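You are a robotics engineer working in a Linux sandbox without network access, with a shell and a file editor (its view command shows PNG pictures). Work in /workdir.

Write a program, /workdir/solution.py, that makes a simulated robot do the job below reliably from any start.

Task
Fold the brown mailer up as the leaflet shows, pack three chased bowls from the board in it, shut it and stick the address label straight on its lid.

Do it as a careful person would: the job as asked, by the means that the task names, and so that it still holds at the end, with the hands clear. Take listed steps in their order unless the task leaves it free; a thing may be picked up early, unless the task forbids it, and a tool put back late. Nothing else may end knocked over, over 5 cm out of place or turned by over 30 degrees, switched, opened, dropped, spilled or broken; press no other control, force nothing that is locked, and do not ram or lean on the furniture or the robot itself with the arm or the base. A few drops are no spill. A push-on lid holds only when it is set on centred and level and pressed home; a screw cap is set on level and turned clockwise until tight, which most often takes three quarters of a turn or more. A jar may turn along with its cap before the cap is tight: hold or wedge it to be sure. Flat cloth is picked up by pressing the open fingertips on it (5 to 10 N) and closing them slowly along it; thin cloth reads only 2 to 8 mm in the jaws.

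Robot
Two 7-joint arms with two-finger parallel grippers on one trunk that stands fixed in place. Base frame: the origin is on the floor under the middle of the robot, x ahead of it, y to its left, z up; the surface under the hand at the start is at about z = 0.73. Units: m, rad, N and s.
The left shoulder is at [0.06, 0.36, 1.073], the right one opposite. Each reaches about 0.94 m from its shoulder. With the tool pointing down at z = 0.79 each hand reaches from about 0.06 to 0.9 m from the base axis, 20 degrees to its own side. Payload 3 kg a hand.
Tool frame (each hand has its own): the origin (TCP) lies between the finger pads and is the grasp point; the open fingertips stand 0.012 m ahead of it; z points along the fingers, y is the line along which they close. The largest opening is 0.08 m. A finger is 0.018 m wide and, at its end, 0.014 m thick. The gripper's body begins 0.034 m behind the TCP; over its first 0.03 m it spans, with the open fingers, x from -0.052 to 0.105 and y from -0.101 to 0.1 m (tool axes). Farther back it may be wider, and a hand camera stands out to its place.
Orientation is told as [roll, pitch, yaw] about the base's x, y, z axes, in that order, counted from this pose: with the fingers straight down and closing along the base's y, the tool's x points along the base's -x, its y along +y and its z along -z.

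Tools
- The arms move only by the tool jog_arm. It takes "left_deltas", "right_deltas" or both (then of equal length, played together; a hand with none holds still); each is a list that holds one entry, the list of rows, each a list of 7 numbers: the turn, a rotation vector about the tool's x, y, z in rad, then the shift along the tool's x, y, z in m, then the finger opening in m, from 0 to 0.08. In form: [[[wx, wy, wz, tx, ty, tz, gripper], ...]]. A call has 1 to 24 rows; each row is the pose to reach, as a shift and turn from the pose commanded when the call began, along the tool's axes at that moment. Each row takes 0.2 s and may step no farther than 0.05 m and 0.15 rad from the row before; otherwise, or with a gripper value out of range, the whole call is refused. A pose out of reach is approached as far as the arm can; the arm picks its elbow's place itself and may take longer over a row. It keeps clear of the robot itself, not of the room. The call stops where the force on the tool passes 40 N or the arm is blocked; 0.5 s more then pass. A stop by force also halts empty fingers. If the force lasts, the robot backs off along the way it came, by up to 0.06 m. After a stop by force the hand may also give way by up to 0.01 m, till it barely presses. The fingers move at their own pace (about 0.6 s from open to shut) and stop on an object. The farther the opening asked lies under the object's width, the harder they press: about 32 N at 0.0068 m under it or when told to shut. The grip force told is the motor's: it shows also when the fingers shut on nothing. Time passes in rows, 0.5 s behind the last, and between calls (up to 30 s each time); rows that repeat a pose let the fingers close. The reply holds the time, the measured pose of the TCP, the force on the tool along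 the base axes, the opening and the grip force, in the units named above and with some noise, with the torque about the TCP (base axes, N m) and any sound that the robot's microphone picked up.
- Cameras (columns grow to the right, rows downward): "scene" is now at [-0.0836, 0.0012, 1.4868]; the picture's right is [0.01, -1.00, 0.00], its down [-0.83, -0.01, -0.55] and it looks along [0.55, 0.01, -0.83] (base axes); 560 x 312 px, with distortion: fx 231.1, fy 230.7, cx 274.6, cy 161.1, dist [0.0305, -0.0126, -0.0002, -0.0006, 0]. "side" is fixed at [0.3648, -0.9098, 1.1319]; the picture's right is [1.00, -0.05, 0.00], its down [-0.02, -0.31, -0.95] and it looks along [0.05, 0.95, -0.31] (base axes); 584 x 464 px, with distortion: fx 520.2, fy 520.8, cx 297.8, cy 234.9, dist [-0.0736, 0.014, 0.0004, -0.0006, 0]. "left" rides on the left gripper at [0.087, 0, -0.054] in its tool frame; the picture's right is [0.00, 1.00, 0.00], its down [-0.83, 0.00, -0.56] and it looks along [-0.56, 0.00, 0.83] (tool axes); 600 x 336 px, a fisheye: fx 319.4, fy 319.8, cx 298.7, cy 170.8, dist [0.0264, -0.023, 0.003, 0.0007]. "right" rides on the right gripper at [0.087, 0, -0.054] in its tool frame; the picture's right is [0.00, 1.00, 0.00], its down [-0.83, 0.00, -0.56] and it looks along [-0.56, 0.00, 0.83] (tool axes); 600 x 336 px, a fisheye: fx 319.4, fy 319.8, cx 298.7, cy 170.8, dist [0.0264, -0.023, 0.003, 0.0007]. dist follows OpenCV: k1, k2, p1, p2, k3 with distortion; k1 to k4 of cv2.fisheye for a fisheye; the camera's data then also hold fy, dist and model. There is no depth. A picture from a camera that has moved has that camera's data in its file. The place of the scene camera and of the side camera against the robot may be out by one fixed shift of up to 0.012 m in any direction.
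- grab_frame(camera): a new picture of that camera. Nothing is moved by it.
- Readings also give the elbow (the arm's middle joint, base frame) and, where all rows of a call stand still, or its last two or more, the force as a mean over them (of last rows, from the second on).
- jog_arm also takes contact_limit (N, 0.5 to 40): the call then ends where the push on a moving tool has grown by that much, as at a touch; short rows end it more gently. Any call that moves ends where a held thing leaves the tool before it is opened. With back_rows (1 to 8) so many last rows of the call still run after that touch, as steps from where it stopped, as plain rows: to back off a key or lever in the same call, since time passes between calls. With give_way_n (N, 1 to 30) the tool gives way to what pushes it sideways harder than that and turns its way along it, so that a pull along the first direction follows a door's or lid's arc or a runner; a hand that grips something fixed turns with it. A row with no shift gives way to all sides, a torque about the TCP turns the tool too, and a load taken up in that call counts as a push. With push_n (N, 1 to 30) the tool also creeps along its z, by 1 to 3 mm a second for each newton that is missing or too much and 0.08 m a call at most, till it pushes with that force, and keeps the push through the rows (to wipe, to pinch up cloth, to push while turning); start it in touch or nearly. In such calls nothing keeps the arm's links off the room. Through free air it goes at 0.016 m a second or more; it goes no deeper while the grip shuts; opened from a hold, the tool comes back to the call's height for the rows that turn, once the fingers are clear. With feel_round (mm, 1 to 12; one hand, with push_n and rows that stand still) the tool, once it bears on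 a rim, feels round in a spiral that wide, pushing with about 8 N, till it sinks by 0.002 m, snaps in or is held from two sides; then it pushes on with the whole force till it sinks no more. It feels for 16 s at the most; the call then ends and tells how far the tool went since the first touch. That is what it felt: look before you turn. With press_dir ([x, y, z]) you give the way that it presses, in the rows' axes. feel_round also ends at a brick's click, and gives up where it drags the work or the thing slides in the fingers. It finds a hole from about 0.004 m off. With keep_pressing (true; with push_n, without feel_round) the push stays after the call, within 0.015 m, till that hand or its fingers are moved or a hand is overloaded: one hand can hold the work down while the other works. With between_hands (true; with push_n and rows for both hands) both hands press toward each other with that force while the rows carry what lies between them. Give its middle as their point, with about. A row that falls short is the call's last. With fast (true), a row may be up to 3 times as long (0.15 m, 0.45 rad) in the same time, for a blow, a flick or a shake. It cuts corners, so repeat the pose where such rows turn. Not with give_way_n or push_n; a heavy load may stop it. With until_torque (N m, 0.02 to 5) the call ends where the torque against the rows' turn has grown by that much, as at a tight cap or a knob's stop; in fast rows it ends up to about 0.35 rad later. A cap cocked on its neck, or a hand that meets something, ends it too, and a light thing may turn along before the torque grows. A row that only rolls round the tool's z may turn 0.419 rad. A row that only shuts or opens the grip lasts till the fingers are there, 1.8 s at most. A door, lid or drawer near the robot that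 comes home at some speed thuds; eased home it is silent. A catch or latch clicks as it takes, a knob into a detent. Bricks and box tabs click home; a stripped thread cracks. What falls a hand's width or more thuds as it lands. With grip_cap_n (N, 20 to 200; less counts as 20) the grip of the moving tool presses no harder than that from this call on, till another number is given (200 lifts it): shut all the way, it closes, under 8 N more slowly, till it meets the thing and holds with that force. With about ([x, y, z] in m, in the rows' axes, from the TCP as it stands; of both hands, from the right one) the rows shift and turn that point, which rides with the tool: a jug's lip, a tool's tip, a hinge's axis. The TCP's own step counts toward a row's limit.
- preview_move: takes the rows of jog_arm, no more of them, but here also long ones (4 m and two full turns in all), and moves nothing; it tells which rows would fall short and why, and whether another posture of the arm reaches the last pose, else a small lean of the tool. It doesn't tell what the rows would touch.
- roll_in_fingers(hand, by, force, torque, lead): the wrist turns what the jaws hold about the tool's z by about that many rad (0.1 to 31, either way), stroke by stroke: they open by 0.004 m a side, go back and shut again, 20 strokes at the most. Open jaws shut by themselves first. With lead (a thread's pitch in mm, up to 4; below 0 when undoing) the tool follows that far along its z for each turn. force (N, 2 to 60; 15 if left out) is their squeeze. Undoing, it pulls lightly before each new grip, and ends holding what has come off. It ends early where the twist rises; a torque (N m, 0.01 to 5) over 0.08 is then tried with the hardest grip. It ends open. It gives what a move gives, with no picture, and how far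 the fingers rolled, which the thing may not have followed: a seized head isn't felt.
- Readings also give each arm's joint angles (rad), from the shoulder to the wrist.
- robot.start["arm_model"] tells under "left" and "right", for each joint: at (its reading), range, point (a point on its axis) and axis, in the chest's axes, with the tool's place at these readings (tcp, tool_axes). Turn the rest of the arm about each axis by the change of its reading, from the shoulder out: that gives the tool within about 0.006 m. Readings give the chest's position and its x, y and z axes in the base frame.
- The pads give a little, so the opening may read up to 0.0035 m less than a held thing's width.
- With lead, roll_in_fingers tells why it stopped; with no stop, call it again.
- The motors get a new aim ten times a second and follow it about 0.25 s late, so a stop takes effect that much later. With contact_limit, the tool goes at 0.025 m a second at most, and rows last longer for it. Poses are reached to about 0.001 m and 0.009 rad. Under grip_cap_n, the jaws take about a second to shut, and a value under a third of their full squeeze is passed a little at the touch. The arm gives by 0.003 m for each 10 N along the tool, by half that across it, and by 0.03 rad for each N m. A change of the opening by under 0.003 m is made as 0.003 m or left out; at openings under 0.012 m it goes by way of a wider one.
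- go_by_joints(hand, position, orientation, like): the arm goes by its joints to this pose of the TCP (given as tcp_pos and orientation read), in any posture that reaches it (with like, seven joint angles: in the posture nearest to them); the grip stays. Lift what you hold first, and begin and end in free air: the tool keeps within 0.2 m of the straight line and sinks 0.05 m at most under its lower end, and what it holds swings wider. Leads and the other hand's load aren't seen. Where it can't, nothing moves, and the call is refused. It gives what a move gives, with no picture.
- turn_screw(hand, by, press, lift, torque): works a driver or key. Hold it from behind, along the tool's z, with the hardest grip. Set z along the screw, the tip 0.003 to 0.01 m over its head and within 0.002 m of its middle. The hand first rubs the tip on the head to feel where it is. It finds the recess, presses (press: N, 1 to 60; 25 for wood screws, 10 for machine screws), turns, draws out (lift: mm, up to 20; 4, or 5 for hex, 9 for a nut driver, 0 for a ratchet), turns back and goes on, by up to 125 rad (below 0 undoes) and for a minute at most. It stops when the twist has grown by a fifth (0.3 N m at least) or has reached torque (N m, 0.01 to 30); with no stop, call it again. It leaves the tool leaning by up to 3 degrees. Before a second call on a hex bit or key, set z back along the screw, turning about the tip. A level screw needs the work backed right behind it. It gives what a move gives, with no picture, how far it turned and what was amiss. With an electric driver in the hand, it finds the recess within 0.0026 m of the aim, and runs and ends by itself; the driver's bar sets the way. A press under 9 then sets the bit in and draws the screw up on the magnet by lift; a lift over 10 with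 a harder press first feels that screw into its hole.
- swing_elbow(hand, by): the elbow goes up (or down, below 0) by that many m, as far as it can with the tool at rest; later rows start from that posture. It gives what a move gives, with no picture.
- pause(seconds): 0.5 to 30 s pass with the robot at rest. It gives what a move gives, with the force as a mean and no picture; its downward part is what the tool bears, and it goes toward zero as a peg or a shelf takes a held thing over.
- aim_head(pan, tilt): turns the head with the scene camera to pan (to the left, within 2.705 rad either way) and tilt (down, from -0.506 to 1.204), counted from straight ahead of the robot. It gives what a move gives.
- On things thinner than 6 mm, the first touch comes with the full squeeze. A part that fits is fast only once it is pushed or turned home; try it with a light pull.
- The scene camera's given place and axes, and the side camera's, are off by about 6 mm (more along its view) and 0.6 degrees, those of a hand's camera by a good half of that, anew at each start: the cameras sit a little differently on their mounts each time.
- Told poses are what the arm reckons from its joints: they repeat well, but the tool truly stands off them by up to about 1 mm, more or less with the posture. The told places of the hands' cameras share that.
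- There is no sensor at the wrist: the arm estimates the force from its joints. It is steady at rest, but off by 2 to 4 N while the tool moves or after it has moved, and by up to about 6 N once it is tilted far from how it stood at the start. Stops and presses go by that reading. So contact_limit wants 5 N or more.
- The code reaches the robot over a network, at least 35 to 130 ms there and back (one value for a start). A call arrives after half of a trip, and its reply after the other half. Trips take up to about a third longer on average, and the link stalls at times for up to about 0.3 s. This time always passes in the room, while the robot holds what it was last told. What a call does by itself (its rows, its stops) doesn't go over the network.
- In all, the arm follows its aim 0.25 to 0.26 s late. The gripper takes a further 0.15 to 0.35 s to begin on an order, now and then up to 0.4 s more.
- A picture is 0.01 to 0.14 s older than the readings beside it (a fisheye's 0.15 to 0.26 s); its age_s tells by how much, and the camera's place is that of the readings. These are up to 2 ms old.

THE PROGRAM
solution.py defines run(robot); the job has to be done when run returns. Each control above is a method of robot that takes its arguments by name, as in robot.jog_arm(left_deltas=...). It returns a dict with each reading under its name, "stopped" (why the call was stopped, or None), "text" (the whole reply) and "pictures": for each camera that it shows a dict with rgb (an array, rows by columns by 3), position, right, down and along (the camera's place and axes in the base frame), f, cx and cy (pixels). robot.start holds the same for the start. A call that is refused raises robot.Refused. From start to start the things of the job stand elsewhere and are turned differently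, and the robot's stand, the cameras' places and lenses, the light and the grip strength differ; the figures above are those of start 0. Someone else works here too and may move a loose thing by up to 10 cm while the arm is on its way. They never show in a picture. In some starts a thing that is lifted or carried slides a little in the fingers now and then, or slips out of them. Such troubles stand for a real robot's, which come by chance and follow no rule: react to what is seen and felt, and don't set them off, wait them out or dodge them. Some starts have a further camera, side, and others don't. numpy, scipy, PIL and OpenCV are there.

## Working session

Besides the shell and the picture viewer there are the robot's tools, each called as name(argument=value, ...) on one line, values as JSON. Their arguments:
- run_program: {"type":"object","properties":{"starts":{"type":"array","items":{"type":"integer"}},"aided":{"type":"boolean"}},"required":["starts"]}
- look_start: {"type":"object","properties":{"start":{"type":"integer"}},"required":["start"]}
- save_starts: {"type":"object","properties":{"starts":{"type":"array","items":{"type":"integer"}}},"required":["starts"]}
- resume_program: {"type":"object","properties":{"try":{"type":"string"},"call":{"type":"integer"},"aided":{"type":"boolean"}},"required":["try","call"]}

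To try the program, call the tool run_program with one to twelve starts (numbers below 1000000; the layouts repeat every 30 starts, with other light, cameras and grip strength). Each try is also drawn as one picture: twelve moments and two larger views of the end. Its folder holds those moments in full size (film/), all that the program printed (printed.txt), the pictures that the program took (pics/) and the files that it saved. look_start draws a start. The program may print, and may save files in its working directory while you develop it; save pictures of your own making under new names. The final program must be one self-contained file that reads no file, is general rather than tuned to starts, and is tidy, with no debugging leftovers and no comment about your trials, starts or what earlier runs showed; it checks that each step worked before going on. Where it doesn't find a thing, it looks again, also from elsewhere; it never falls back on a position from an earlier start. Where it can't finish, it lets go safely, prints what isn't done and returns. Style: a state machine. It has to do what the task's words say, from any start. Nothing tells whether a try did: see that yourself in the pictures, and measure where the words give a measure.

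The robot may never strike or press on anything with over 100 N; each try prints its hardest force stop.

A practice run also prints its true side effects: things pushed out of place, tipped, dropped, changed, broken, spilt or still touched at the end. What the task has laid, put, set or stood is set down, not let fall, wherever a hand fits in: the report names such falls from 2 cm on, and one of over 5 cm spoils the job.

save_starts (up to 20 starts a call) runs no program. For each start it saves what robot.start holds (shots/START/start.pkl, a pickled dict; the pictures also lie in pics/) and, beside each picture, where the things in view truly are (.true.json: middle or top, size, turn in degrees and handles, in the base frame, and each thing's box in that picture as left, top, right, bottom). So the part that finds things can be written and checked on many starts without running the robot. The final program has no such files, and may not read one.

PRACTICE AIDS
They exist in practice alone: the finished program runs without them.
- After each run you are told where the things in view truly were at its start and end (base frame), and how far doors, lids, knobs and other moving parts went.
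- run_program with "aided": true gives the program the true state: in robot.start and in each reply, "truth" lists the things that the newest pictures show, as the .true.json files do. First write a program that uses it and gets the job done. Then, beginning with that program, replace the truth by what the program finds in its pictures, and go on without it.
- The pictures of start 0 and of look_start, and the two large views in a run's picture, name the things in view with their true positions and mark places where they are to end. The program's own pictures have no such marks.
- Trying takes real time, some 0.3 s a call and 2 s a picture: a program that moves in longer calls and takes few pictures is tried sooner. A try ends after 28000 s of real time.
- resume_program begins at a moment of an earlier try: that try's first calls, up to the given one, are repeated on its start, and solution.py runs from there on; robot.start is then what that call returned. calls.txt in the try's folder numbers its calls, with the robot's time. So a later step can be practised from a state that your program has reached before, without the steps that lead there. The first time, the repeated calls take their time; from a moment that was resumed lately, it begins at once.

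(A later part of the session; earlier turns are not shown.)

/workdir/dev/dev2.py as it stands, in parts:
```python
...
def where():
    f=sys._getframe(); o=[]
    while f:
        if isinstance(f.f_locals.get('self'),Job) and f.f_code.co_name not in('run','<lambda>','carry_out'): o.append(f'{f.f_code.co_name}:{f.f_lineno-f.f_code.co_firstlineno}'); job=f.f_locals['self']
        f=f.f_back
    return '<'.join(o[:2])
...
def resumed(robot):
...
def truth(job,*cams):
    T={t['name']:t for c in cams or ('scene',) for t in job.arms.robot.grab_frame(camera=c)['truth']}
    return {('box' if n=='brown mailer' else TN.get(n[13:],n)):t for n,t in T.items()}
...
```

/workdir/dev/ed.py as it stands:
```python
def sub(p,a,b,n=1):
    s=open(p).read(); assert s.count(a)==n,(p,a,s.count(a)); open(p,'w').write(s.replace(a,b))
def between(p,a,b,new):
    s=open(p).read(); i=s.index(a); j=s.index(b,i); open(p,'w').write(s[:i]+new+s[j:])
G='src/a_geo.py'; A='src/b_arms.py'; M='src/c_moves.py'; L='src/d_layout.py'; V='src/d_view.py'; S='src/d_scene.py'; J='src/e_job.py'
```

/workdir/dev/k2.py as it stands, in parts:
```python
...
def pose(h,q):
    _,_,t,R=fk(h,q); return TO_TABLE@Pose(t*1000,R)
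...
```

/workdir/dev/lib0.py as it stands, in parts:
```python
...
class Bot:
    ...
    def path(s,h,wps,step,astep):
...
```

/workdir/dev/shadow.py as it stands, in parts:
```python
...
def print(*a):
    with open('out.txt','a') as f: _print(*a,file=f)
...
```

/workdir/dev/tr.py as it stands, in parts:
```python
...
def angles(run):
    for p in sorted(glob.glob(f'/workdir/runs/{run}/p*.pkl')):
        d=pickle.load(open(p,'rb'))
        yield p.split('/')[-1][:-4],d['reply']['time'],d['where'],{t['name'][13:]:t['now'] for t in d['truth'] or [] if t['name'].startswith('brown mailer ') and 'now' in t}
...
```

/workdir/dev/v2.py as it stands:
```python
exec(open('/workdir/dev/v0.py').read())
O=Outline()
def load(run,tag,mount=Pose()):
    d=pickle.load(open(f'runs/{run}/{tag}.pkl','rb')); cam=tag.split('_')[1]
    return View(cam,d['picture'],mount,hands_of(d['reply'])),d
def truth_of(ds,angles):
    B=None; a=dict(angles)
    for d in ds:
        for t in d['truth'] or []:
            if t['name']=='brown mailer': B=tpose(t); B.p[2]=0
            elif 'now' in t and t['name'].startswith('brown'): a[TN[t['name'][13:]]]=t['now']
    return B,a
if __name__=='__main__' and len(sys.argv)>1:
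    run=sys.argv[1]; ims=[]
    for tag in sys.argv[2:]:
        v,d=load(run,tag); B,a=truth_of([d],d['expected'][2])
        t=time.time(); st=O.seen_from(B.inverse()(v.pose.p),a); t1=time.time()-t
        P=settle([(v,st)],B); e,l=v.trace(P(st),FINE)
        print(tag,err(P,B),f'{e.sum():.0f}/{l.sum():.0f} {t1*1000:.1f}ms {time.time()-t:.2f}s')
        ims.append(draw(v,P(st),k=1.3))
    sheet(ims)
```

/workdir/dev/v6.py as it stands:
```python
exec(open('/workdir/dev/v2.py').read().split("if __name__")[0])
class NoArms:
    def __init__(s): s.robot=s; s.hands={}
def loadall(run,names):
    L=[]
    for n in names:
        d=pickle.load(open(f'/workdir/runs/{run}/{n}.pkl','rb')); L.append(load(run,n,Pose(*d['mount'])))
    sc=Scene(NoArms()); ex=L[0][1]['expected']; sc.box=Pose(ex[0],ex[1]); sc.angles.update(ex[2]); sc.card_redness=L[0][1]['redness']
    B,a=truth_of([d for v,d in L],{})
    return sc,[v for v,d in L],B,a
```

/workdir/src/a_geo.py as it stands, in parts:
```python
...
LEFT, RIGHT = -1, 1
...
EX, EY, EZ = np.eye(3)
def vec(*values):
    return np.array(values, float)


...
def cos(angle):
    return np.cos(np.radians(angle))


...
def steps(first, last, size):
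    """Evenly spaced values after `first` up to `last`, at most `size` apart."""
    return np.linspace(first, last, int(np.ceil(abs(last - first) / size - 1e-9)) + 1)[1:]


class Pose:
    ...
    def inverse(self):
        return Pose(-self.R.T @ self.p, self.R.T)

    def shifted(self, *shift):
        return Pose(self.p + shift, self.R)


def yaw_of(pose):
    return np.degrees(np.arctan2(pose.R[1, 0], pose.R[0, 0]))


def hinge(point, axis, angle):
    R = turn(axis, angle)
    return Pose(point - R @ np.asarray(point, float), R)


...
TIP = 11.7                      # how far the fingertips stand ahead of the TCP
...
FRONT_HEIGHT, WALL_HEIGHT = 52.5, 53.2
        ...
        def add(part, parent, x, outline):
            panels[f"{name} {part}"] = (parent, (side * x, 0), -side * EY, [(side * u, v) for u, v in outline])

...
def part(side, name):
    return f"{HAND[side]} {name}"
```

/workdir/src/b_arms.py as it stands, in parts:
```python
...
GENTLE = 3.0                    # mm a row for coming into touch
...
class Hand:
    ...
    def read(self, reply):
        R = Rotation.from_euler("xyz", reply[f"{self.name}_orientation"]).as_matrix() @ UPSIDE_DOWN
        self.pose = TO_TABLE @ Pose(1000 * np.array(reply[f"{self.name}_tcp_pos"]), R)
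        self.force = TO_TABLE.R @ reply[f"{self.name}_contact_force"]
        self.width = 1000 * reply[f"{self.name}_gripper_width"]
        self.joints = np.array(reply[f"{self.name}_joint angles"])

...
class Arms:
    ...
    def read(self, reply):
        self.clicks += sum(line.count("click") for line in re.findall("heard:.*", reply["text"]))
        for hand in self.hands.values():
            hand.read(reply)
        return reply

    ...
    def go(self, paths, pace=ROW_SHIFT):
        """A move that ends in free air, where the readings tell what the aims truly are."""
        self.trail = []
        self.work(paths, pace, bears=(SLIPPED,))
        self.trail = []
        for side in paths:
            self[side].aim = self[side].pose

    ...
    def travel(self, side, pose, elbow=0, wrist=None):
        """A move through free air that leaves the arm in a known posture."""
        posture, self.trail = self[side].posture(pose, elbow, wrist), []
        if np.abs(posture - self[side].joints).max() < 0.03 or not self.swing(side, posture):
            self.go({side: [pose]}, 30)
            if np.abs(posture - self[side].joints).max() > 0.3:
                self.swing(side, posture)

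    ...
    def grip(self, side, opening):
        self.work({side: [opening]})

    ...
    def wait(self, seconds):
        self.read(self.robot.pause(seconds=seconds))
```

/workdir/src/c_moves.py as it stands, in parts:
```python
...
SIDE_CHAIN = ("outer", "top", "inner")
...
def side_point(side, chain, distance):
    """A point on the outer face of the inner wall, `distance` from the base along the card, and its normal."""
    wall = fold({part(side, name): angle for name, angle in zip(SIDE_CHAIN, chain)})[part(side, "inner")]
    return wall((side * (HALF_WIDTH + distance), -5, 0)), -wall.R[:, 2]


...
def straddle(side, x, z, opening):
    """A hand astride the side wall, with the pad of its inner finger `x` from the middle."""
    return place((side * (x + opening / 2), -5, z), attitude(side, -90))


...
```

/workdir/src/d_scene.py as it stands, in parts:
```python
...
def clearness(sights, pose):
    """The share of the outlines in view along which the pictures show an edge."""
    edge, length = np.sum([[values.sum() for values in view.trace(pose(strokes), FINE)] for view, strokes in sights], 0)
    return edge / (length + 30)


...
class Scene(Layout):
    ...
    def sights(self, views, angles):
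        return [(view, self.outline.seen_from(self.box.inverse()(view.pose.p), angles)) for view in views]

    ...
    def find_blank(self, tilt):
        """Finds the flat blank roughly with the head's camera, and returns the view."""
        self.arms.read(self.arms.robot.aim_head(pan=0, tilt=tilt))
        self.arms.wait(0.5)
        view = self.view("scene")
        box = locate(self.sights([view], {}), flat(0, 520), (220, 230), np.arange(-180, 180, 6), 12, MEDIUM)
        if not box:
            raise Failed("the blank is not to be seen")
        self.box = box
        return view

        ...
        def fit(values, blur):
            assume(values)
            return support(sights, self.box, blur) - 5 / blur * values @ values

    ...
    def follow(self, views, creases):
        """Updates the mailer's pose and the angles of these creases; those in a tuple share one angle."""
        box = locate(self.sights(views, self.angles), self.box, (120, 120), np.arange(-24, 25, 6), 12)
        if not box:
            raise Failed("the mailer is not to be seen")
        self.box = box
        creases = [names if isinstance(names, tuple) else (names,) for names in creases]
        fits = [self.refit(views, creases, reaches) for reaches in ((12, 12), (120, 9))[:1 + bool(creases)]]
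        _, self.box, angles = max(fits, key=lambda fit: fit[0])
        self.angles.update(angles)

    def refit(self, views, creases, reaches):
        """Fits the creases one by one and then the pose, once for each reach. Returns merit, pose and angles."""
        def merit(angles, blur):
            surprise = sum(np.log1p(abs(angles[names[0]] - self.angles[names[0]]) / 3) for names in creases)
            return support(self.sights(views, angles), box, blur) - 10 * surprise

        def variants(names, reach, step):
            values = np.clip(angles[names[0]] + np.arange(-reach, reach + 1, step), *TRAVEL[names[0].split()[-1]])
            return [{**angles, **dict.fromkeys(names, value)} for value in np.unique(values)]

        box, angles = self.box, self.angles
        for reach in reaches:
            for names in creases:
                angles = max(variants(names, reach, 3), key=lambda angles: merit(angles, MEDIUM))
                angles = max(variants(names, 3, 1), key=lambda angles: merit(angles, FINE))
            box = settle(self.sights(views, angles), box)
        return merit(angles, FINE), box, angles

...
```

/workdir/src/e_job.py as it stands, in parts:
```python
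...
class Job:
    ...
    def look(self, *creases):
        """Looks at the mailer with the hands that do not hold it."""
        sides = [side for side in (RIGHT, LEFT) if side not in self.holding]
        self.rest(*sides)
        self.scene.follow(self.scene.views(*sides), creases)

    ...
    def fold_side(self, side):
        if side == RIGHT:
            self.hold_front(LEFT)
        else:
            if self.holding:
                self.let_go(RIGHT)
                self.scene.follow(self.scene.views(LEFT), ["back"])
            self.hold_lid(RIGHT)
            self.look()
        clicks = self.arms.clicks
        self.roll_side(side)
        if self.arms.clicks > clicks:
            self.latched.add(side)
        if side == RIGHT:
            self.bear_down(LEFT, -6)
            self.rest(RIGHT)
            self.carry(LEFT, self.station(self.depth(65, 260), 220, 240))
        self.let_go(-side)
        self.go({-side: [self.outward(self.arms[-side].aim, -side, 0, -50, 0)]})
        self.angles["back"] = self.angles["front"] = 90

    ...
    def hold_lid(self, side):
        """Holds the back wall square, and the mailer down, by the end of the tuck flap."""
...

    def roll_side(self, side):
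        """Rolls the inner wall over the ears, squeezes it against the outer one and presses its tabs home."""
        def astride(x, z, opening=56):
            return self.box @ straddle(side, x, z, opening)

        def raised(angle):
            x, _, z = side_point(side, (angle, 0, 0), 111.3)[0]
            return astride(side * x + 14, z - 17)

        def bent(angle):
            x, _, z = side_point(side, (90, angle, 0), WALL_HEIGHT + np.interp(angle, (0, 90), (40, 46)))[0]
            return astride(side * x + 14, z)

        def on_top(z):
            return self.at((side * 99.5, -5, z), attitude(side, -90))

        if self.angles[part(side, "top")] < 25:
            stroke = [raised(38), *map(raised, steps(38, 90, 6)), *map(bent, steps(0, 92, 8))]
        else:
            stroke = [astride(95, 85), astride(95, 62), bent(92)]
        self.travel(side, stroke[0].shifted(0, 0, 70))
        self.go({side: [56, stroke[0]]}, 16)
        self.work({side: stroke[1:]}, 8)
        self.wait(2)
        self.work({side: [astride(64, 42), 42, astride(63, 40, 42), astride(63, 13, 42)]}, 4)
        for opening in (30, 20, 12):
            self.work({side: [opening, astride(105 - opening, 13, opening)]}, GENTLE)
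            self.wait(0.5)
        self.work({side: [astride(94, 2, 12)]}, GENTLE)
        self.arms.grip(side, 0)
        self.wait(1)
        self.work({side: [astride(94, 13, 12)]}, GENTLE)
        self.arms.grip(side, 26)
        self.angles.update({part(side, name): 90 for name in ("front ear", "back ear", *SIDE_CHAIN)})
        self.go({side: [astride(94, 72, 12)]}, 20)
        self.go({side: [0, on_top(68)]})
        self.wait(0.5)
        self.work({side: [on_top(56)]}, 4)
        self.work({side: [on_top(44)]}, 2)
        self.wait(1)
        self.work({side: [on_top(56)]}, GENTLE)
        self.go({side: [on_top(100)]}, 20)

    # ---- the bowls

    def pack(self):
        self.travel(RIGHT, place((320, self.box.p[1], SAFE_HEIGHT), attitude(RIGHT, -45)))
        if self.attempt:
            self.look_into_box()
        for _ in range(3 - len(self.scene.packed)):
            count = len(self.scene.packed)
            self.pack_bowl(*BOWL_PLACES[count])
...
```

View /workdir/v/s.png

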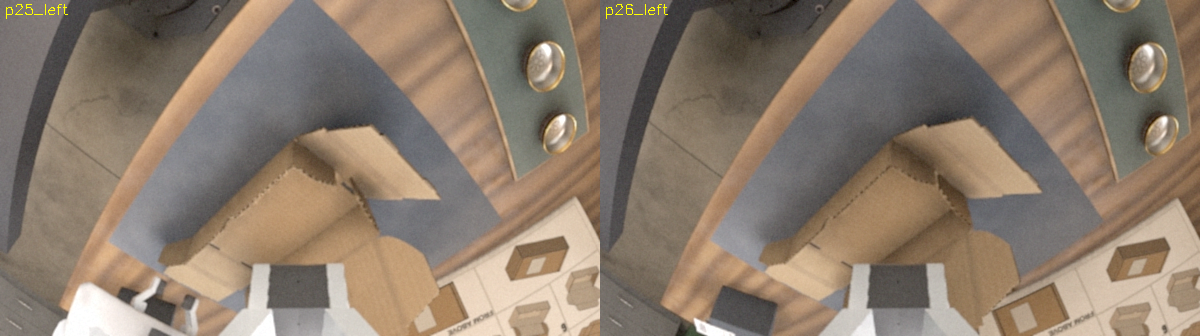

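```bash
cd /workdir; dev/mk3; cat > dev/v11.py <<'EOF'
exec(open('/workdir/dev/v6.py').read())
import glob
for run in sorted(glob.glob('/workdir/runs/086_*')):
    run=os.path.basename(run)
    for f in sorted(glob.glob(f'/workdir/runs/{run}/p*_left.pkl')):
        d=pickle.load(open(f,'rb'))
        if d['where']!='look:4<fold_side:8': continue
        o=[]
        for cr in ([],['left outer'],['left outer','back','left back ear']):
            sc,vs,B,a=loadall(run,[os.path.basename(f)[:-4]])
            sc.follow(vs,cr); e=B.inverse()@sc.box
            o.append(f'{e.p[0]:.0f},{e.p[1]:.0f},{yaw_of(e):.0f} q{clearness(sc.sights(vs,sc.angles),sc.box):.1f} LO={sc.angles["left outer"]:.0f}')
        print(run,*o,a.get('left outer'),sep=' | '); break
EOF
python3 dev/v11.py
```

```text
086_start0 | -1,0,1 q0.9 LO=45 | -0,0,1 q1.2 LO=42 | -0,0,1 q1.2 LO=42 | None
086_start15 | 2,-1,0 q1.0 LO=46 | 2,-1,0 q1.2 LO=43 | 2,-1,1 q1.3 LO=43 | None
086_start2 | -9,-0,0 q0.7 LO=45 | -9,-0,0 q0.7 LO=45 | -8,-1,0 q0.7 LO=45 | None
086_start20 | -0,-1,0 q1.0 LO=46 | -0,-1,0 q1.2 LO=43 | -0,-1,0 q1.3 LO=43 | None
086_start21 | -1,1,-0 q0.9 LO=46 | -1,1,-0 q0.9 LO=46 | -1,1,-0 q0.9 LO=46 | None
086_start22 | -0,-1,0 q0.9 LO=45 | 1,-0,0 q1.1 LO=43 | 1,-0,0 q1.1 LO=44 | None
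086_start27 | -3,0,1 q0.9 LO=44 | -1,0,1 q1.0 LO=43 | -2,0,1 q1.0 LO=43 | None
086_start5 | -7,-1,1 q0.7 LO=46 | -7,-1,1 q0.7 LO=46 | -7,-1,1 q0.8 LO=46 | None
086_start7 | -0,1,-0 q1.0 LO=45 | -0,0,-0 q1.3 LO=42 | -0,0,-0 q1.3 LO=42 | None
086_start8 | -6,0,1 q0.8 LO=45 | -6,0,1 q0.8 LO=45 | -6,0,1 q0.8 LO=45 | None
086_start9 | -2,0,0 q0.8 LO=45 | -2,0,0 q1.0 LO=42 | -2,0,0 q1.1 LO=42 | None
```

```bash
cd /workdir; python3 - <<'EOF'
exec(open('dev/ed.py').read())
between(S,"        self.box = box\n        creases = [names","    def refit(",'''        creases = [names if isinstance(names, tuple) else (names,) for names in creases]
        guesses = [(box, (12, 12))] + [(box, (120, 9)), (self.box, (12, 12))] * bool(creases)
        self.box = box
        _, self.box, angles = max((self.refit(views, creases, *guess) for guess in guesses), key=lambda fit: fit[0])
        self.angles.update(angles)

''')
sub(S,"def refit(self, views, creases, reaches):","def refit(self, views, creases, box, reaches):")
sub(S,"        box, angles = self.box, self.angles\n","        angles = self.angles\n")
EOF
dev/mk3; python3 dev/v11.py
```

```text
086_start0 | -1,0,1 q0.9 LO=45 | -0,0,1 q1.2 LO=42 | -0,0,1 q1.2 LO=42 | None
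086_start15 | 2,-1,0 q1.0 LO=46 | 2,-1,0 q1.2 LO=43 | 2,-1,1 q1.3 LO=43 | None
086_start2 | -9,-0,0 q0.7 LO=45 | -0,-0,0 q1.1 LO=40 | 0,-0,-0 q1.0 LO=39 | None
086_start20 | -0,-1,0 q1.0 LO=46 | -0,-1,0 q1.2 LO=43 | -0,-1,0 q1.3 LO=43 | None
086_start21 | -1,1,-0 q0.9 LO=46 | 2,1,-1 q1.0 LO=44 | 2,1,-1 q1.0 LO=44 | None
086_start22 | -0,-1,0 q0.9 LO=45 | 1,-0,0 q1.1 LO=43 | 1,-0,0 q1.2 LO=43 | None
086_start27 | -3,0,1 q0.9 LO=44 | 1,0,1 q1.0 LO=41 | 1,0,1 q1.1 LO=41 | None
086_start5 | -7,-1,1 q0.7 LO=46 | -1,-0,0 q1.0 LO=42 | -1,-0,0 q1.1 LO=42 | None
086_start7 | -0,1,-0 q1.0 LO=45 | -0,0,-0 q1.3 LO=42 | -0,0,-0 q1.3 LO=42 | None
086_start8 | -6,0,1 q0.8 LO=45 | 0,0,1 q1.1 LO=41 | -0,0,1 q1.2 LO=41 | None
086_start9 | -2,0,0 q0.8 LO=45 | -2,0,0 q1.0 LO=42 | -2,0,0 q1.1 LO=42 | None
```

```bash
cd /workdir; python3 - <<'EOF'
exec(open('dev/ed.py').read())
between(J,"    def roll_side(self, side):","    # ---- the bowls",'''    def roll_side(self, side):
        """Rolls the inner wall over the ears and squeezes it against the outer one."""
        def astride(x, z, opening=56):
            return self.box @ straddle(side, x, z, opening)

        def raised(angle):
            x, _, z = side_point(side, (angle, 0, 0), 111.3)[0]
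            return astride(side * x + 14, z - 17)

        def bent(angle):
            x, _, z = side_point(side, (90, angle, 0), WALL_HEIGHT + np.interp(angle, (0, 90), (40, 46)))[0]
            return astride(side * x + 14, z)

        def drawn_down(inner):
            x, _, z = side_point(side, (90, 50, inner), 114.3)[0]
            return [105 - side * x, astride(side * x, max(z - 6, 13), 105 - side * x)]

        if self.angles[part(side, "top")] < 45:
            way_in = [56, raised(38)]
            strokes = [([*map(raised, steps(38, 90, 6)), *map(bent, steps(0, 92, 8))], 8),
                       ([astride(64, 42), 42, astride(63, 40, 42), astride(63, 13, 42)], 4)]
        else:
            way_in = [80, astride(35 + WALL_HEIGHT * cos(self.angles[part(side, "outer")]), 38, 80)]
            strokes = [([astride(25, 38, 80)], 6), ([item for inner in steps(50, 95, 5) for item in drawn_down(inner)], 4)]
        self.travel(side, way_in[1].shifted(0, 0, 70))
        self.go({side: way_in}, 16)
        for stroke, pace in strokes:
            self.work({side: stroke}, pace)
            self.wait(2)
        for opening in (30, 20, 12):
            self.work({side: [opening, astride(105 - opening, 13, opening)]}, GENTLE)
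            self.wait(0.5)
        self.arms.grip(side, 0)

    def press_tabs_home(self, side, clicks):
        """Presses the palm on top of the rolled wall till its tabs have clicked into their slots.
        The fingers keep the tabs over the slots, but so lightly that the inner wall can sink between them."""
        def astride(z):
            return self.box @ straddle(side, 95, z, 10)

        for opening in (9, 8, 7, 6) * 2:
            self.work({side: [14, astride(14)]}, GENTLE)
            self.arms.grip(side, opening)
            self.work({side: [astride(3)]}, 2)
            self.wait(1)
            self.work({side: [astride(11)]}, GENTLE)
            if self.arms.clicks > clicks:
                self.latched.add(side)
                break
        self.arms.grip(side, 26)
        self.angles.update({part(side, name): 90 for name in ("front ear", "back ear")})
        self.angles.update({part(side, name): 90 if side in self.latched else 54 for name in SIDE_CHAIN})
        self.go({side: [astride(100)]}, 20)

''')
sub(J,'''        self.roll_side(side)
        if self.arms.clicks > clicks:
            self.latched.add(side)
''','''        self.roll_side(side)
        self.press_tabs_home(side, clicks)
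''')
sub(J,'''            self.hold_lid(RIGHT)
            self.look()
''','''            self.hold_lid(RIGHT)
            self.look(part(side, "outer"))
''')
EOF
cat > dev/x11.py <<'EOF'
def run(robot):
    job=resumed(robot); side=LEFT; A=job.arms
    def tell(tag):
        T=truth(job,'scene','left')
        v=[T.get(k,{}).get('now') for k in ('left outer','left top','left inner','front','back')]
        h=A[side]; print(tag,f'tip={h.pose((0,0,TIP))} F={h.force} w={h.width:.1f}',v,'clicks',A.clicks)
    A[side].opening=20
    A.grip(side,40); job.go({side:[A[side].aim.shifted(0,0,90)]},20); tell('let go')
    job.angles.update({part(side, name): 90 for name in ("front ear", "back ear")})
    job.angles.update({part(side, name): 54 for name in SIDE_CHAIN})
    job.look('left outer',('left top','left inner'))
    w=job.work
    def work(*a,**k): w(*a,**k); tell(where())
    job.work=work
    job.roll_side(side); job.press_tabs_home(side,0); tell('end')
EOF
dev/res 086_start20 402 x11.py
```

```text
try 086_start20 call 208 t 401.6 roll_side:27<fold_side:10
```

resume_program(try="086_start20", call=208, aided=true)

```text
start 20: the program ran to its end; ended at 489 s after 122 calls; force stops 0; side effects: parcel flap is still touched; parcel left side is still touched; parcel left inner is still touched; picture: runs/097_start20/film.png
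truly, at the start (base frame, m): brown mailer middle [0.408, 0.052, 0.731], turned -116.0 degrees; chased bowl middle [0.545, 0.368, 0.751], turned -92.0 degrees; brown mailer inside top [0.412, 0.05, 0.733], turned -116.0 degrees; chased bowl middle [0.45, 0.372, 0.751], turned -92.0 degrees; chased bowl middle [0.355, 0.376, 0.751], turned -92.0 degrees; address label middle [0.451, -0.298, 0.805], turned -70.0 degrees; brown mailer right back ear middle [0.428, -0.098, 0.731], turned to 0.0 degrees (shut 90.0, open 0.0); brown mailer right outer wall middle [0.351, -0.065, 0.731], turned to -0.0 degrees (shut 90.0, open 0.0); brown mailer right wall top middle [0.338, -0.092, 0.731], turned to 0.0 degrees (shut 90.0, open 0.0); brown mailer back wall middle [0.485, 0.014, 0.731], turned to -0.0 degrees (shut 90.0, open 0.0); brown mailer right inner wall middle [0.325, -0.118, 0.731], turned to 0.0 degrees (shut 90.0, open 0.0); board middle [0.45, 0.372, 0.735], turned -92.0 degrees; brown mailer right front ear middle [0.277, -0.024, 0.731], turned to -0.0 degrees (shut 90.0, open 0.0); brown mailer right lid wing middle [0.513, -0.124, 0.731], turned to 0.0 degrees (shut 90.0, open 0.0); brown mailer front wall middle [0.332, 0.089, 0.731], turned to 0.0 degrees (shut 90.0, open 0.0); brown mailer lid middle [0.56, -0.023, 0.731], turned to -0.0 degrees (shut 90.0, open 0.0)
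truly, at the end (base frame, m): brown mailer middle [0.464, 0.042, 0.794], turned -93.0 degrees; chased bowl middle [0.545, 0.368, 0.751], turned -92.0 degrees; brown mailer inside top [0.468, 0.042, 0.794], turned -93.0 degrees; chased bowl middle [0.45, 0.372, 0.751], turned -92.0 degrees; chased bowl middle [0.355, 0.376, 0.751], turned -92.0 degrees; address label middle [0.451, -0.298, 0.805], turned -70.0 degrees; brown mailer left outer wall middle [0.483, 0.145, 0.83], turned to 81.0 degrees (shut 90.0, open 0.0); brown mailer left inner wall middle [0.5, 0.123, 0.858], turned to 125.2 degrees (shut 90.0, open 0.0); brown mailer left wall top middle [0.498, 0.148, 0.856], turned to -35.1 degrees (shut 90.0, open 0.0); brown mailer tuck flap middle [0.554, 0.02, 0.927], turned to 0.6 degrees (shut 90.0, open 0.0); brown mailer left front ear middle [0.453, 0.137, 0.847], turned to 88.4 degrees (shut 90.0, open 0.0); brown mailer left back ear middle [0.529, 0.14, 0.812], turned to 84.7 degrees (shut 90.0, open 0.0); brown mailer left lid wing middle [0.564, 0.14, 0.863], turned to -1.5 degrees (shut 90.0, open 0.0); brown mailer lid middle [0.558, 0.03, 0.848], turned to 62.5 degrees (shut 90.0, open 0.0); brown mailer front wall middle [0.425, 0.037, 0.847], turned to 86.7 degrees (shut 90.0, open 0.0); brown mailer back wall middle [0.538, 0.04, 0.778], turned to 60.6 degrees (shut 90.0, open 0.0)
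truly, parts that move: brown mailer right back ear turns from 90 (shut) to 0 (open) degrees: 0 at the start, -10.1 to 0 on the way, -10.1 at the end; brown mailer right outer wall turns from 90 (shut) to 0 (open) degrees: -0 at the start, -0 to 0.1 on the way, 0.1 at the end; brown mailer right wall top turns from 90 (shut) to 0 (open) degrees: 0 at the start, 0 to 0 on the way, 0 at the end; brown mailer back wall turns from 90 (shut) to 0 (open) degrees: -0 at the start, -0 to 92.3 on the way, 60.6 at the end; brown mailer right inner wall turns from 90 (shut) to 0 (open) degrees: 0 at the start, 0 to 0 on the way, 0 at the end; brown mailer right front ear turns from 90 (shut) to 0 (open) degrees: -0 at the start, -0 to -0 on the way, -0 at the end; brown mailer right lid wing turns from 90 (shut) to 0 (open) degrees: 0 at the start, -0.7 to 0 on the way, -0.7 at the end; brown mailer front wall turns from 90 (shut) to 0 (open) degrees: 0 at the start, 0 to 87.5 on the way, 86.7 at the end
```

```bash
cd /workdir; dev/o 097_start20 200
```

```text
let go tip=[-118.7  493.4  103.8] F=[ 2.9 -1.5 -0.1] w=39.8 [51.6, 56.5, 33.6, 87.5, 91.5] clicks 0
   <1 t408> M=-25,501,0 d=-1,1,-0 e=-1,-1,0 q1.1 LO=52 LT=45(56) LI=45(34) RBE=0(-10)
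roll_side:27 tip=[-89.9 495.   38.7] F=[-1.7 -0.5  1.8] w=80.1 [88.8, 52.6, 33.0, 87.0, 91.2] clicks 0
roll_side:27 tip=[-112.1  495.    14.6] F=[-6.5 -1.8  4.7] w=41.5 [78.8, 57.1, 43.5, 87.0, 91.4] clicks 0
roll_side:30 tip=[-118.9  495.1   12.1] F=[-8.6 -0.4 -0.6] w=35.9 [67.3, 56.6, 55.8, 87.0, 91.8] clicks 0
roll_side:30 tip=[-124.1  494.1   10.4] F=[-9.2 -0.9  0.8] w=30.4 [59.0, 42.5, 78.0, 87.0, 92.2] clicks 0
roll_side:30 tip=[-125.7  494.2   10.8] F=[-5.8 -0.8  0. ] w=29.9 [58.9, 37.2, 83.2, 87.0, 92.0] clicks 0
press_tabs_home:7 tip=[-126.   494.4   10.9] F=[-5.7 -0.8  0. ] w=29.8 [59.1, 34.2, 86.1, 87.0, 92.0] clicks 0
press_tabs_home:9 tip=[-126.2  494.     9.8] F=[ -9.5 -10.   16.3] w=29.6 [58.5, 33.8, 87.2, 87.0, 91.9] clicks 0
press_tabs_home:11 tip=[-126.2  494.4   10.5] F=[-3.5 -1.3 -0.8] w=29.6 [59.4, 33.0, 87.2, 87.0, 92.1] clicks 0
press_tabs_home:7 tip=[-126.6  493.4   11.4] F=[-2.6 -1.3 -1.1] w=29.6 [59.6, 31.8, 88.3, 87.0, 92.3] clicks 0
press_tabs_home:9 tip=[-127.   493.5    9.7] F=[ -8.8 -10.2  18. ] w=29.6 [58.8, 32.9, 88.0, 87.0, 91.5] clicks 0
press_tabs_home:11 tip=[-126.3  493.5   10.5] F=[-4.  -3.7  0.5] w=29.6 [59.6, 32.3, 87.9, 86.9, 91.9] clicks 0
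press_tabs_home:7 tip=[-126.5  493.7   11.4] F=[-4.4  0.  -0.4] w=29.6 [59.8, 31.6, 88.4, 86.9, 92.3] clicks 0
press_tabs_home:9 tip=[-127.   493.5    9.5] F=[-8.  -9.2 17.9] w=29.6 [58.9, 32.8, 88.1, 86.9, 91.5] clicks 0
press_tabs_home:11 tip=[-126.2  493.7   10.3] F=[-4.  -2.1  0.1] w=29.6 [59.8, 32.1, 88.0, 86.9, 91.9] clicks 0
press_tabs_home:7 tip=[-126.4  493.8   11.5] F=[-3.  -0.4 -0.8] w=29.6 [59.9, 31.5, 88.5, 86.9, 92.3] clicks 0
press_tabs_home:9 tip=[-126.9  493.8    9.5] F=[-9.5 -9.3 15.7] w=29.6 [59.1, 32.7, 88.2, 86.9, 91.6] clicks 0
press_tabs_home:11 tip=[-126.4  494.    10.8] F=[-3.2 -4.3 -1.9] w=29.6 [59.9, 31.9, 88.2, 86.9, 92.1] clicks 0
press_tabs_home:7 tip=[-126.3  494.    11.3] F=[-2.3 -0.7 -1.5] w=29.6 [60.1, 31.4, 88.6, 86.9, 92.3] clicks 0
press_tabs_home:9 tip=[-126.9  493.9    9.5] F=[-10.6 -10.1  14.6] w=29.6 [59.2, 32.6, 88.4, 86.9, 91.6] clicks 0
press_tabs_home:11 tip=[-126.3  494.3   10.3] F=[-5.5 -3.3 -1.5] w=29.6 [60.0, 31.7, 88.3, 86.9, 92.0] clicks 0
press_tabs_home:7 tip=[-126.2  494.    11.3] F=[-3.9 -0.1 -1.1] w=29.6 [60.2, 31.3, 88.7, 86.9, 92.3] clicks 0
press_tabs_home:9 tip=[-126.8  493.8    9.7] F=[ -9.4 -10.9  16.9] w=29.6 [59.3, 32.4, 88.5, 86.9, 91.7] clicks 0
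press_tabs_home:11 tip=[-126.1  494.2   10.5] F=[-4.2 -3.5 -0.1] w=29.6 [60.2, 31.6, 88.5, 86.8, 92.3] clicks 0
press_tabs_home:7 tip=[-126.   494.    11.1] F=[-3.8 -1.6 -0.2] w=29.6 [60.4, 31.1, 88.8, 86.8, 92.3] clicks 0
press_tabs_home:9 tip=[-126.9  493.9    9.4] F=[-8.  -9.2 17.1] w=29.6 [59.5, 32.3, 88.6, 86.8, 91.7] clicks 0
press_tabs_home:11 tip=[-126.2  494.2   10.6] F=[-3.8 -2.3  1. ] w=29.6 [60.3, 31.5, 88.5, 86.8, 92.2] clicks 0
press_tabs_home:7 tip=[-126.   494.1   11.3] F=[-3.4 -1.2 -0.5] w=29.6 [60.4, 31.2, 88.7, 86.8, 92.3] clicks 0
press_tabs_home:9 tip=[-126.6  494.4    9.4] F=[-8.8 -9.7 17.8] w=29.6 [59.5, 32.3, 88.6, 86.8, 91.7] clicks 0
press_tabs_home:11 tip=[-126.3  494.5   10.5] F=[-5.  -1.1  0. ] w=29.6 [60.3, 31.5, 88.5, 86.8, 92.2] clicks 0
end tip=[-129.   492.5   96.1] F=[-8.4 -4.9 -8.3] w=36.4 [81.0, -35.1, 125.2, 86.7, 60.6] clicks 0
```

```bash
cd /workdir; python3 - <<'EOF'
exec(open('dev/ed.py').read())
between(J,"        def drawn_down(inner):","    # ---- the bowls",'''        def leaning(lean, opening):
            return [opening, self.box @ hinge(vec(side * 105, 0, 38), side * EY, lean) @ straddle(side, 105 - opening, 38, opening)]

        rolled_before = self.angles[part(side, "top")] > 28
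        start = astride(35 + WALL_HEIGHT * cos(self.angles[part(side, "outer")]), 38, 80) if rolled_before else raised(38)
        self.travel(side, start.shifted(0, 0, 70))
        self.go({side: [80 if rolled_before else 56, start]}, 16)
        if rolled_before:
            reach_over = [(0, 80), (18, 80), (35, 80), (35, 64), (35, 48), (18, 45), (0, 42)]
            self.work({side: [item for state in reach_over for item in leaning(*state)]}, 6)
        else:
            self.work({side: [*map(raised, steps(38, 90, 6)), *map(bent, steps(0, 92, 8))]}, 8)
            self.wait(2)
            self.work({side: [astride(64, 42), 42, astride(63, 40, 42)]}, 4)
        self.work({side: [astride(63, 13, 42)]}, 4)
        for opening in (30, 20, 12):
            self.work({side: [opening, astride(105 - opening, 13, opening)]}, GENTLE)
            self.wait(0.5)
        self.arms.grip(side, 0)

    def press_tabs_home(self, side, clicks):
        """Presses the palm on top of the rolled wall till its tabs have clicked into their slots.
        The fingers keep the tabs over the slots, but so lightly that the inner wall can sink between them."""
        def astride(z):
            return self.box @ straddle(side, 95, z, 10)

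        for opening in (9, 8, 7, 6) * 2:
            if side in self.latched or self.arms[side].width > 18:
                break
            self.work({side: [14, astride(14)]}, GENTLE)
            self.arms.grip(side, opening)
            self.work({side: [astride(3)]}, 2)
            self.wait(1)
            self.work({side: [astride(11)]}, GENTLE)
            if self.arms.clicks > clicks:
                self.latched.add(side)
        self.arms.grip(side, 70)
        self.angles.update({part(side, name): 90 for name in ("front ear", "back ear")})
        self.angles.update({part(side, name): 90 if side in self.latched else 54 for name in SIDE_CHAIN})
        self.go({side: [astride(100)]}, 20)

''')
EOF
dev/res 086_start20 402 x11.py
```

```text
try 086_start20 call 208 t 401.6 roll_side:27<fold_side:10
```

resume_program(try="086_start20", call=208, aided=true)

```text
start 20: the program ran to its end; ended at 495 s after 120 calls; force stops 0; side effects: parcel flap is still touched; picture: runs/098_start20/film.png
truly, at the start (base frame, m): brown mailer middle [0.408, 0.052, 0.731], turned -116.0 degrees; chased bowl middle [0.545, 0.368, 0.751], turned -92.0 degrees; brown mailer inside top [0.412, 0.05, 0.733], turned -116.0 degrees; chased bowl middle [0.45, 0.372, 0.751], turned -92.0 degrees; chased bowl middle [0.355, 0.376, 0.751], turned -92.0 degrees; address label middle [0.451, -0.298, 0.805], turned -70.0 degrees; brown mailer right back ear middle [0.428, -0.098, 0.731], turned to 0.0 degrees (shut 90.0, open 0.0); brown mailer right outer wall middle [0.351, -0.065, 0.731], turned to -0.0 degrees (shut 90.0, open 0.0); brown mailer right wall top middle [0.338, -0.092, 0.731], turned to 0.0 degrees (shut 90.0, open 0.0); brown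 mailer back wall middle [0.485, 0.014, 0.731], turned to -0.0 degrees (shut 90.0, open 0.0); brown mailer right inner wall middle [0.325, -0.118, 0.731], turned to 0.0 degrees (shut 90.0, open 0.0); board middle [0.45, 0.372, 0.735], turned -92.0 degrees; brown mailer right front ear middle [0.277, -0.024, 0.731], turned to -0.0 degrees (shut 90.0, open 0.0); brown mailer right lid wing middle [0.513, -0.124, 0.731], turned to 0.0 degrees (shut 90.0, open 0.0); brown mailer front wall middle [0.332, 0.089, 0.731], turned to 0.0 degrees (shut 90.0, open 0.0); brown mailer lid middle [0.56, -0.023, 0.731], turned to -0.0 degrees (shut 90.0, open 0.0)
truly, at the end (base frame, m): brown mailer middle [0.503, 0.026, 0.732], turned -90.0 degrees; chased bowl middle [0.545, 0.368, 0.751], turned -92.0 degrees; brown mailer inside top [0.507, 0.026, 0.733], turned -90.0 degrees; chased bowl middle [0.45, 0.372, 0.751], turned -92.0 degrees; chased bowl middle [0.355, 0.376, 0.751], turned -92.0 degrees; address label middle [0.451, -0.298, 0.805], turned -70.0 degrees; brown mailer tuck flap middle [0.55, 0.025, 0.922], turned to -1.1 degrees (shut 90.0, open 0.0); brown mailer left inner wall middle [0.502, 0.134, 0.786], turned to 65.7 degrees (shut 90.0, open 0.0); brown mailer left lid wing middle [0.556, 0.136, 0.844], turned to -1.4 degrees (shut 90.0, open 0.0); brown mailer left wall top middle [0.502, 0.161, 0.778], turned to 51.4 degrees (shut 90.0, open 0.0); brown mailer left front ear middle [0.468, 0.128, 0.759], turned to 84.4 degrees (shut 90.0, open 0.0); brown mailer left outer wall middle [0.502, 0.145, 0.753], turned to 51.7 degrees (shut 90.0, open 0.0); brown mailer left back ear middle [0.535, 0.126, 0.757], turned to 88.2 degrees (shut 90.0, open 0.0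); brown mailer lid middle [0.556, 0.025, 0.842], turned to 2.7 degrees (shut 90.0, open 0.0); brown mailer right lid wing middle [0.556, -0.086, 0.843], turned to -0.7 degrees (shut 90.0, open 0.0); brown mailer front wall middle [0.442, 0.025, 0.758], turned to 86.8 degrees (shut 90.0, open 0.0)
truly, parts that move: brown mailer right back ear turns from 90 (shut) to 0 (open) degrees: 0 at the start, -10.1 to 0 on the way, -10.1 at the end; brown mailer right outer wall turns from 90 (shut) to 0 (open) degrees: -0 at the start, -0 to 0.1 on the way, 0.1 at the end; brown mailer right wall top turns from 90 (shut) to 0 (open) degrees: 0 at the start, 0 to 0 on the way, 0 at the end; brown mailer back wall turns from 90 (shut) to 0 (open) degrees: -0 at the start, -0 to 91.7 on the way, 91.6 at the end; brown mailer right inner wall turns from 90 (shut) to 0 (open) degrees: 0 at the start, 0 to 0 on the way, 0 at the end; brown mailer right front ear turns from 90 (shut) to 0 (open) degrees: -0 at the start, -0 to -0 on the way, -0 at the end; brown mailer right lid wing turns from 90 (shut) to 0 (open) degrees: 0 at the start, -0.7 to 0 on the way, -0.7 at the end; brown mailer front wall turns from 90 (shut) to 0 (open) degrees: 0 at the start, 0 to 87.5 on the way, 86.8 at the end
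```

```bash
cd /workdir; dev/o 098_start20 200
```

```text
let go tip=[-118.7  493.4  103.8] F=[ 2.9 -1.5 -0.1] w=39.8 [51.6, 56.5, 33.6, 87.5, 91.5] clicks 0
   <1 t408> M=-25,501,0 d=-1,1,-0 e=-1,-1,0 q1.1 LO=52 LT=45(56) LI=45(34) RBE=0(-10)
roll_side:22 tip=[-108.7  494.5   38.2] F=[-1.6 -2.3  0.2] w=42.0 [86.9, 79.3, 44.5, 87.0, 91.2] clicks 0
roll_side:27 tip=[-108.5  495.1   13.2] F=[ 2.5 -2.7  1.4] w=41.8 [87.5, 87.6, 54.3, 87.0, 91.4] clicks 0
roll_side:29 tip=[-114.2  495.2   13.3] F=[ 2.7 -1.5  0.3] w=30.3 [88.3, 87.7, 67.5, 87.0, 91.4] clicks 0
roll_side:29 tip=[-118.5  495.2   13.2] F=[ 4.6 -0.3 -0.2] w=22.6 [88.8, 89.0, 74.1, 87.0, 91.4] clicks 0
roll_side:29 tip=[-121.8  494.9   14.2] F=[ 3.4 -2.6  2.4] w=15.8 [89.2, 73.1, 99.0, 87.0, 91.4] clicks 0
press_tabs_home:9 tip=[-123.3  494.8   14.1] F=[ 3.3 -1.2 -0.2] w=15.3 [89.3, 71.6, 101.9, 86.8, 91.6] clicks 0
press_tabs_home:11 tip=[-124.2  495.3   12.2] F=[-1.4 -7.4 22.3] w=10.5 [89.8, 69.6, 108.7, 86.8, 91.6] clicks 0
press_tabs_home:13 tip=[-124.2  495.1   12.3] F=[-0.2 -1.4  3.3] w=10.5 [89.8, 69.5, 108.8, 86.8, 91.6] clicks 0
press_tabs_home:9 tip=[-124.5  493.9   14. ] F=[ 0.6 -1.6 -0.3] w=14.5 [89.8, 69.6, 108.7, 86.8, 91.6] clicks 0
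press_tabs_home:11 tip=[-124.4  495.1   12.2] F=[-4.4 -8.2 22.2] w=9.4 [89.9, 70.1, 110.0, 86.8, 91.6] clicks 0
press_tabs_home:13 tip=[-124.3  494.9   12.3] F=[0.2 0.3 1.6] w=9.4 [89.9, 70.2, 109.8, 86.8, 91.6] clicks 0
press_tabs_home:9 tip=[-123.9  494.8   14.1] F=[ 1.4 -2.  -1.5] w=14.5 [89.7, 69.8, 106.6, 86.8, 91.6] clicks 0
press_tabs_home:11 tip=[-124.   495.4   12.1] F=[ 0.5 -7.6 21.5] w=9.4 [89.9, 70.2, 109.9, 86.8, 91.6] clicks 0
press_tabs_home:13 tip=[-124.   495.4   12.2] F=[ 4.4 -1.3  2.3] w=9.4 [89.9, 70.3, 109.8, 86.8, 91.6] clicks 0
press_tabs_home:9 tip=[-124.3  494.4   13.8] F=[ 1.  -1.6  0.7] w=14.5 [89.7, 69.7, 107.4, 86.8, 91.6] clicks 0
press_tabs_home:11 tip=[-124.1  495.5   12.4] F=[-1.4 -6.6 21.3] w=9.4 [89.9, 70.1, 109.9, 86.8, 91.6] clicks 0
press_tabs_home:13 tip=[-124.1  495.5   12.5] F=[ 2.6 -0.3  1.7] w=9.4 [89.9, 70.2, 109.9, 86.8, 91.6] clicks 0
press_tabs_home:9 tip=[-123.9  494.8   13.9] F=[ 2.1 -0.8 -0.5] w=14.6 [89.5, 70.1, 105.0, 86.8, 91.6] clicks 0
press_tabs_home:11 tip=[-124.1  495.3   12.2] F=[-1.5 -6.1 21.8] w=10.7 [89.8, 69.6, 108.7, 86.8, 91.6] clicks 0
press_tabs_home:13 tip=[-124.   494.8   12.3] F=[2.4 0.4 3.4] w=10.5 [89.8, 69.6, 108.7, 86.8, 91.6] clicks 0
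press_tabs_home:9 tip=[-124.3  494.6   14. ] F=[ 2.5 -0.9 -2.2] w=13.8 [89.7, 69.8, 106.6, 86.8, 91.6] clicks 0
press_tabs_home:11 tip=[-124.   495.4   12.2] F=[-1.6 -4.8 22.6] w=9.5 [89.9, 70.3, 109.5, 86.8, 91.6] clicks 0
press_tabs_home:13 tip=[-124.2  495.4   12.3] F=[2.5 2.  3.1] w=9.4 [89.9, 70.4, 109.6, 86.8, 91.6] clicks 0
press_tabs_home:9 tip=[-124.3  494.5   13.9] F=[-0.9 -0.3 -0.4] w=14.6 [89.7, 69.8, 106.9, 86.8, 91.6] clicks 0
press_tabs_home:11 tip=[-124.2  495.8   12.2] F=[-0.9 -6.5 21.4] w=9.4 [89.9, 70.1, 109.9, 86.8, 91.6] clicks 0
press_tabs_home:13 tip=[-124.2  495.7   12.2] F=[ 0.3 -0.8  3.3] w=9.4 [89.9, 70.3, 109.7, 86.8, 91.6] clicks 0
press_tabs_home:9 tip=[-124.1  494.6   13.3] F=[ 4.2 -0.3 -0.5] w=15.0 [89.5, 70.4, 104.3, 86.8, 91.6] clicks 0
press_tabs_home:11 tip=[-124.5  494.7   12.4] F=[-3.2 -7.8 22.2] w=9.4 [90.0, 69.7, 110.3, 86.8, 91.6] clicks 0
press_tabs_home:13 tip=[-124.5  494.8   12.5] F=[ 0.5 -1.7  4. ] w=9.4 [89.9, 70.0, 110.1, 86.8, 91.6] clicks 0
end tip=[-124.5  494.3   99.8] F=[ 0.7 -2.6 -0.2] w=70.0 [51.7, 51.4, 65.7, 86.8, 91.6] clicks 0
```

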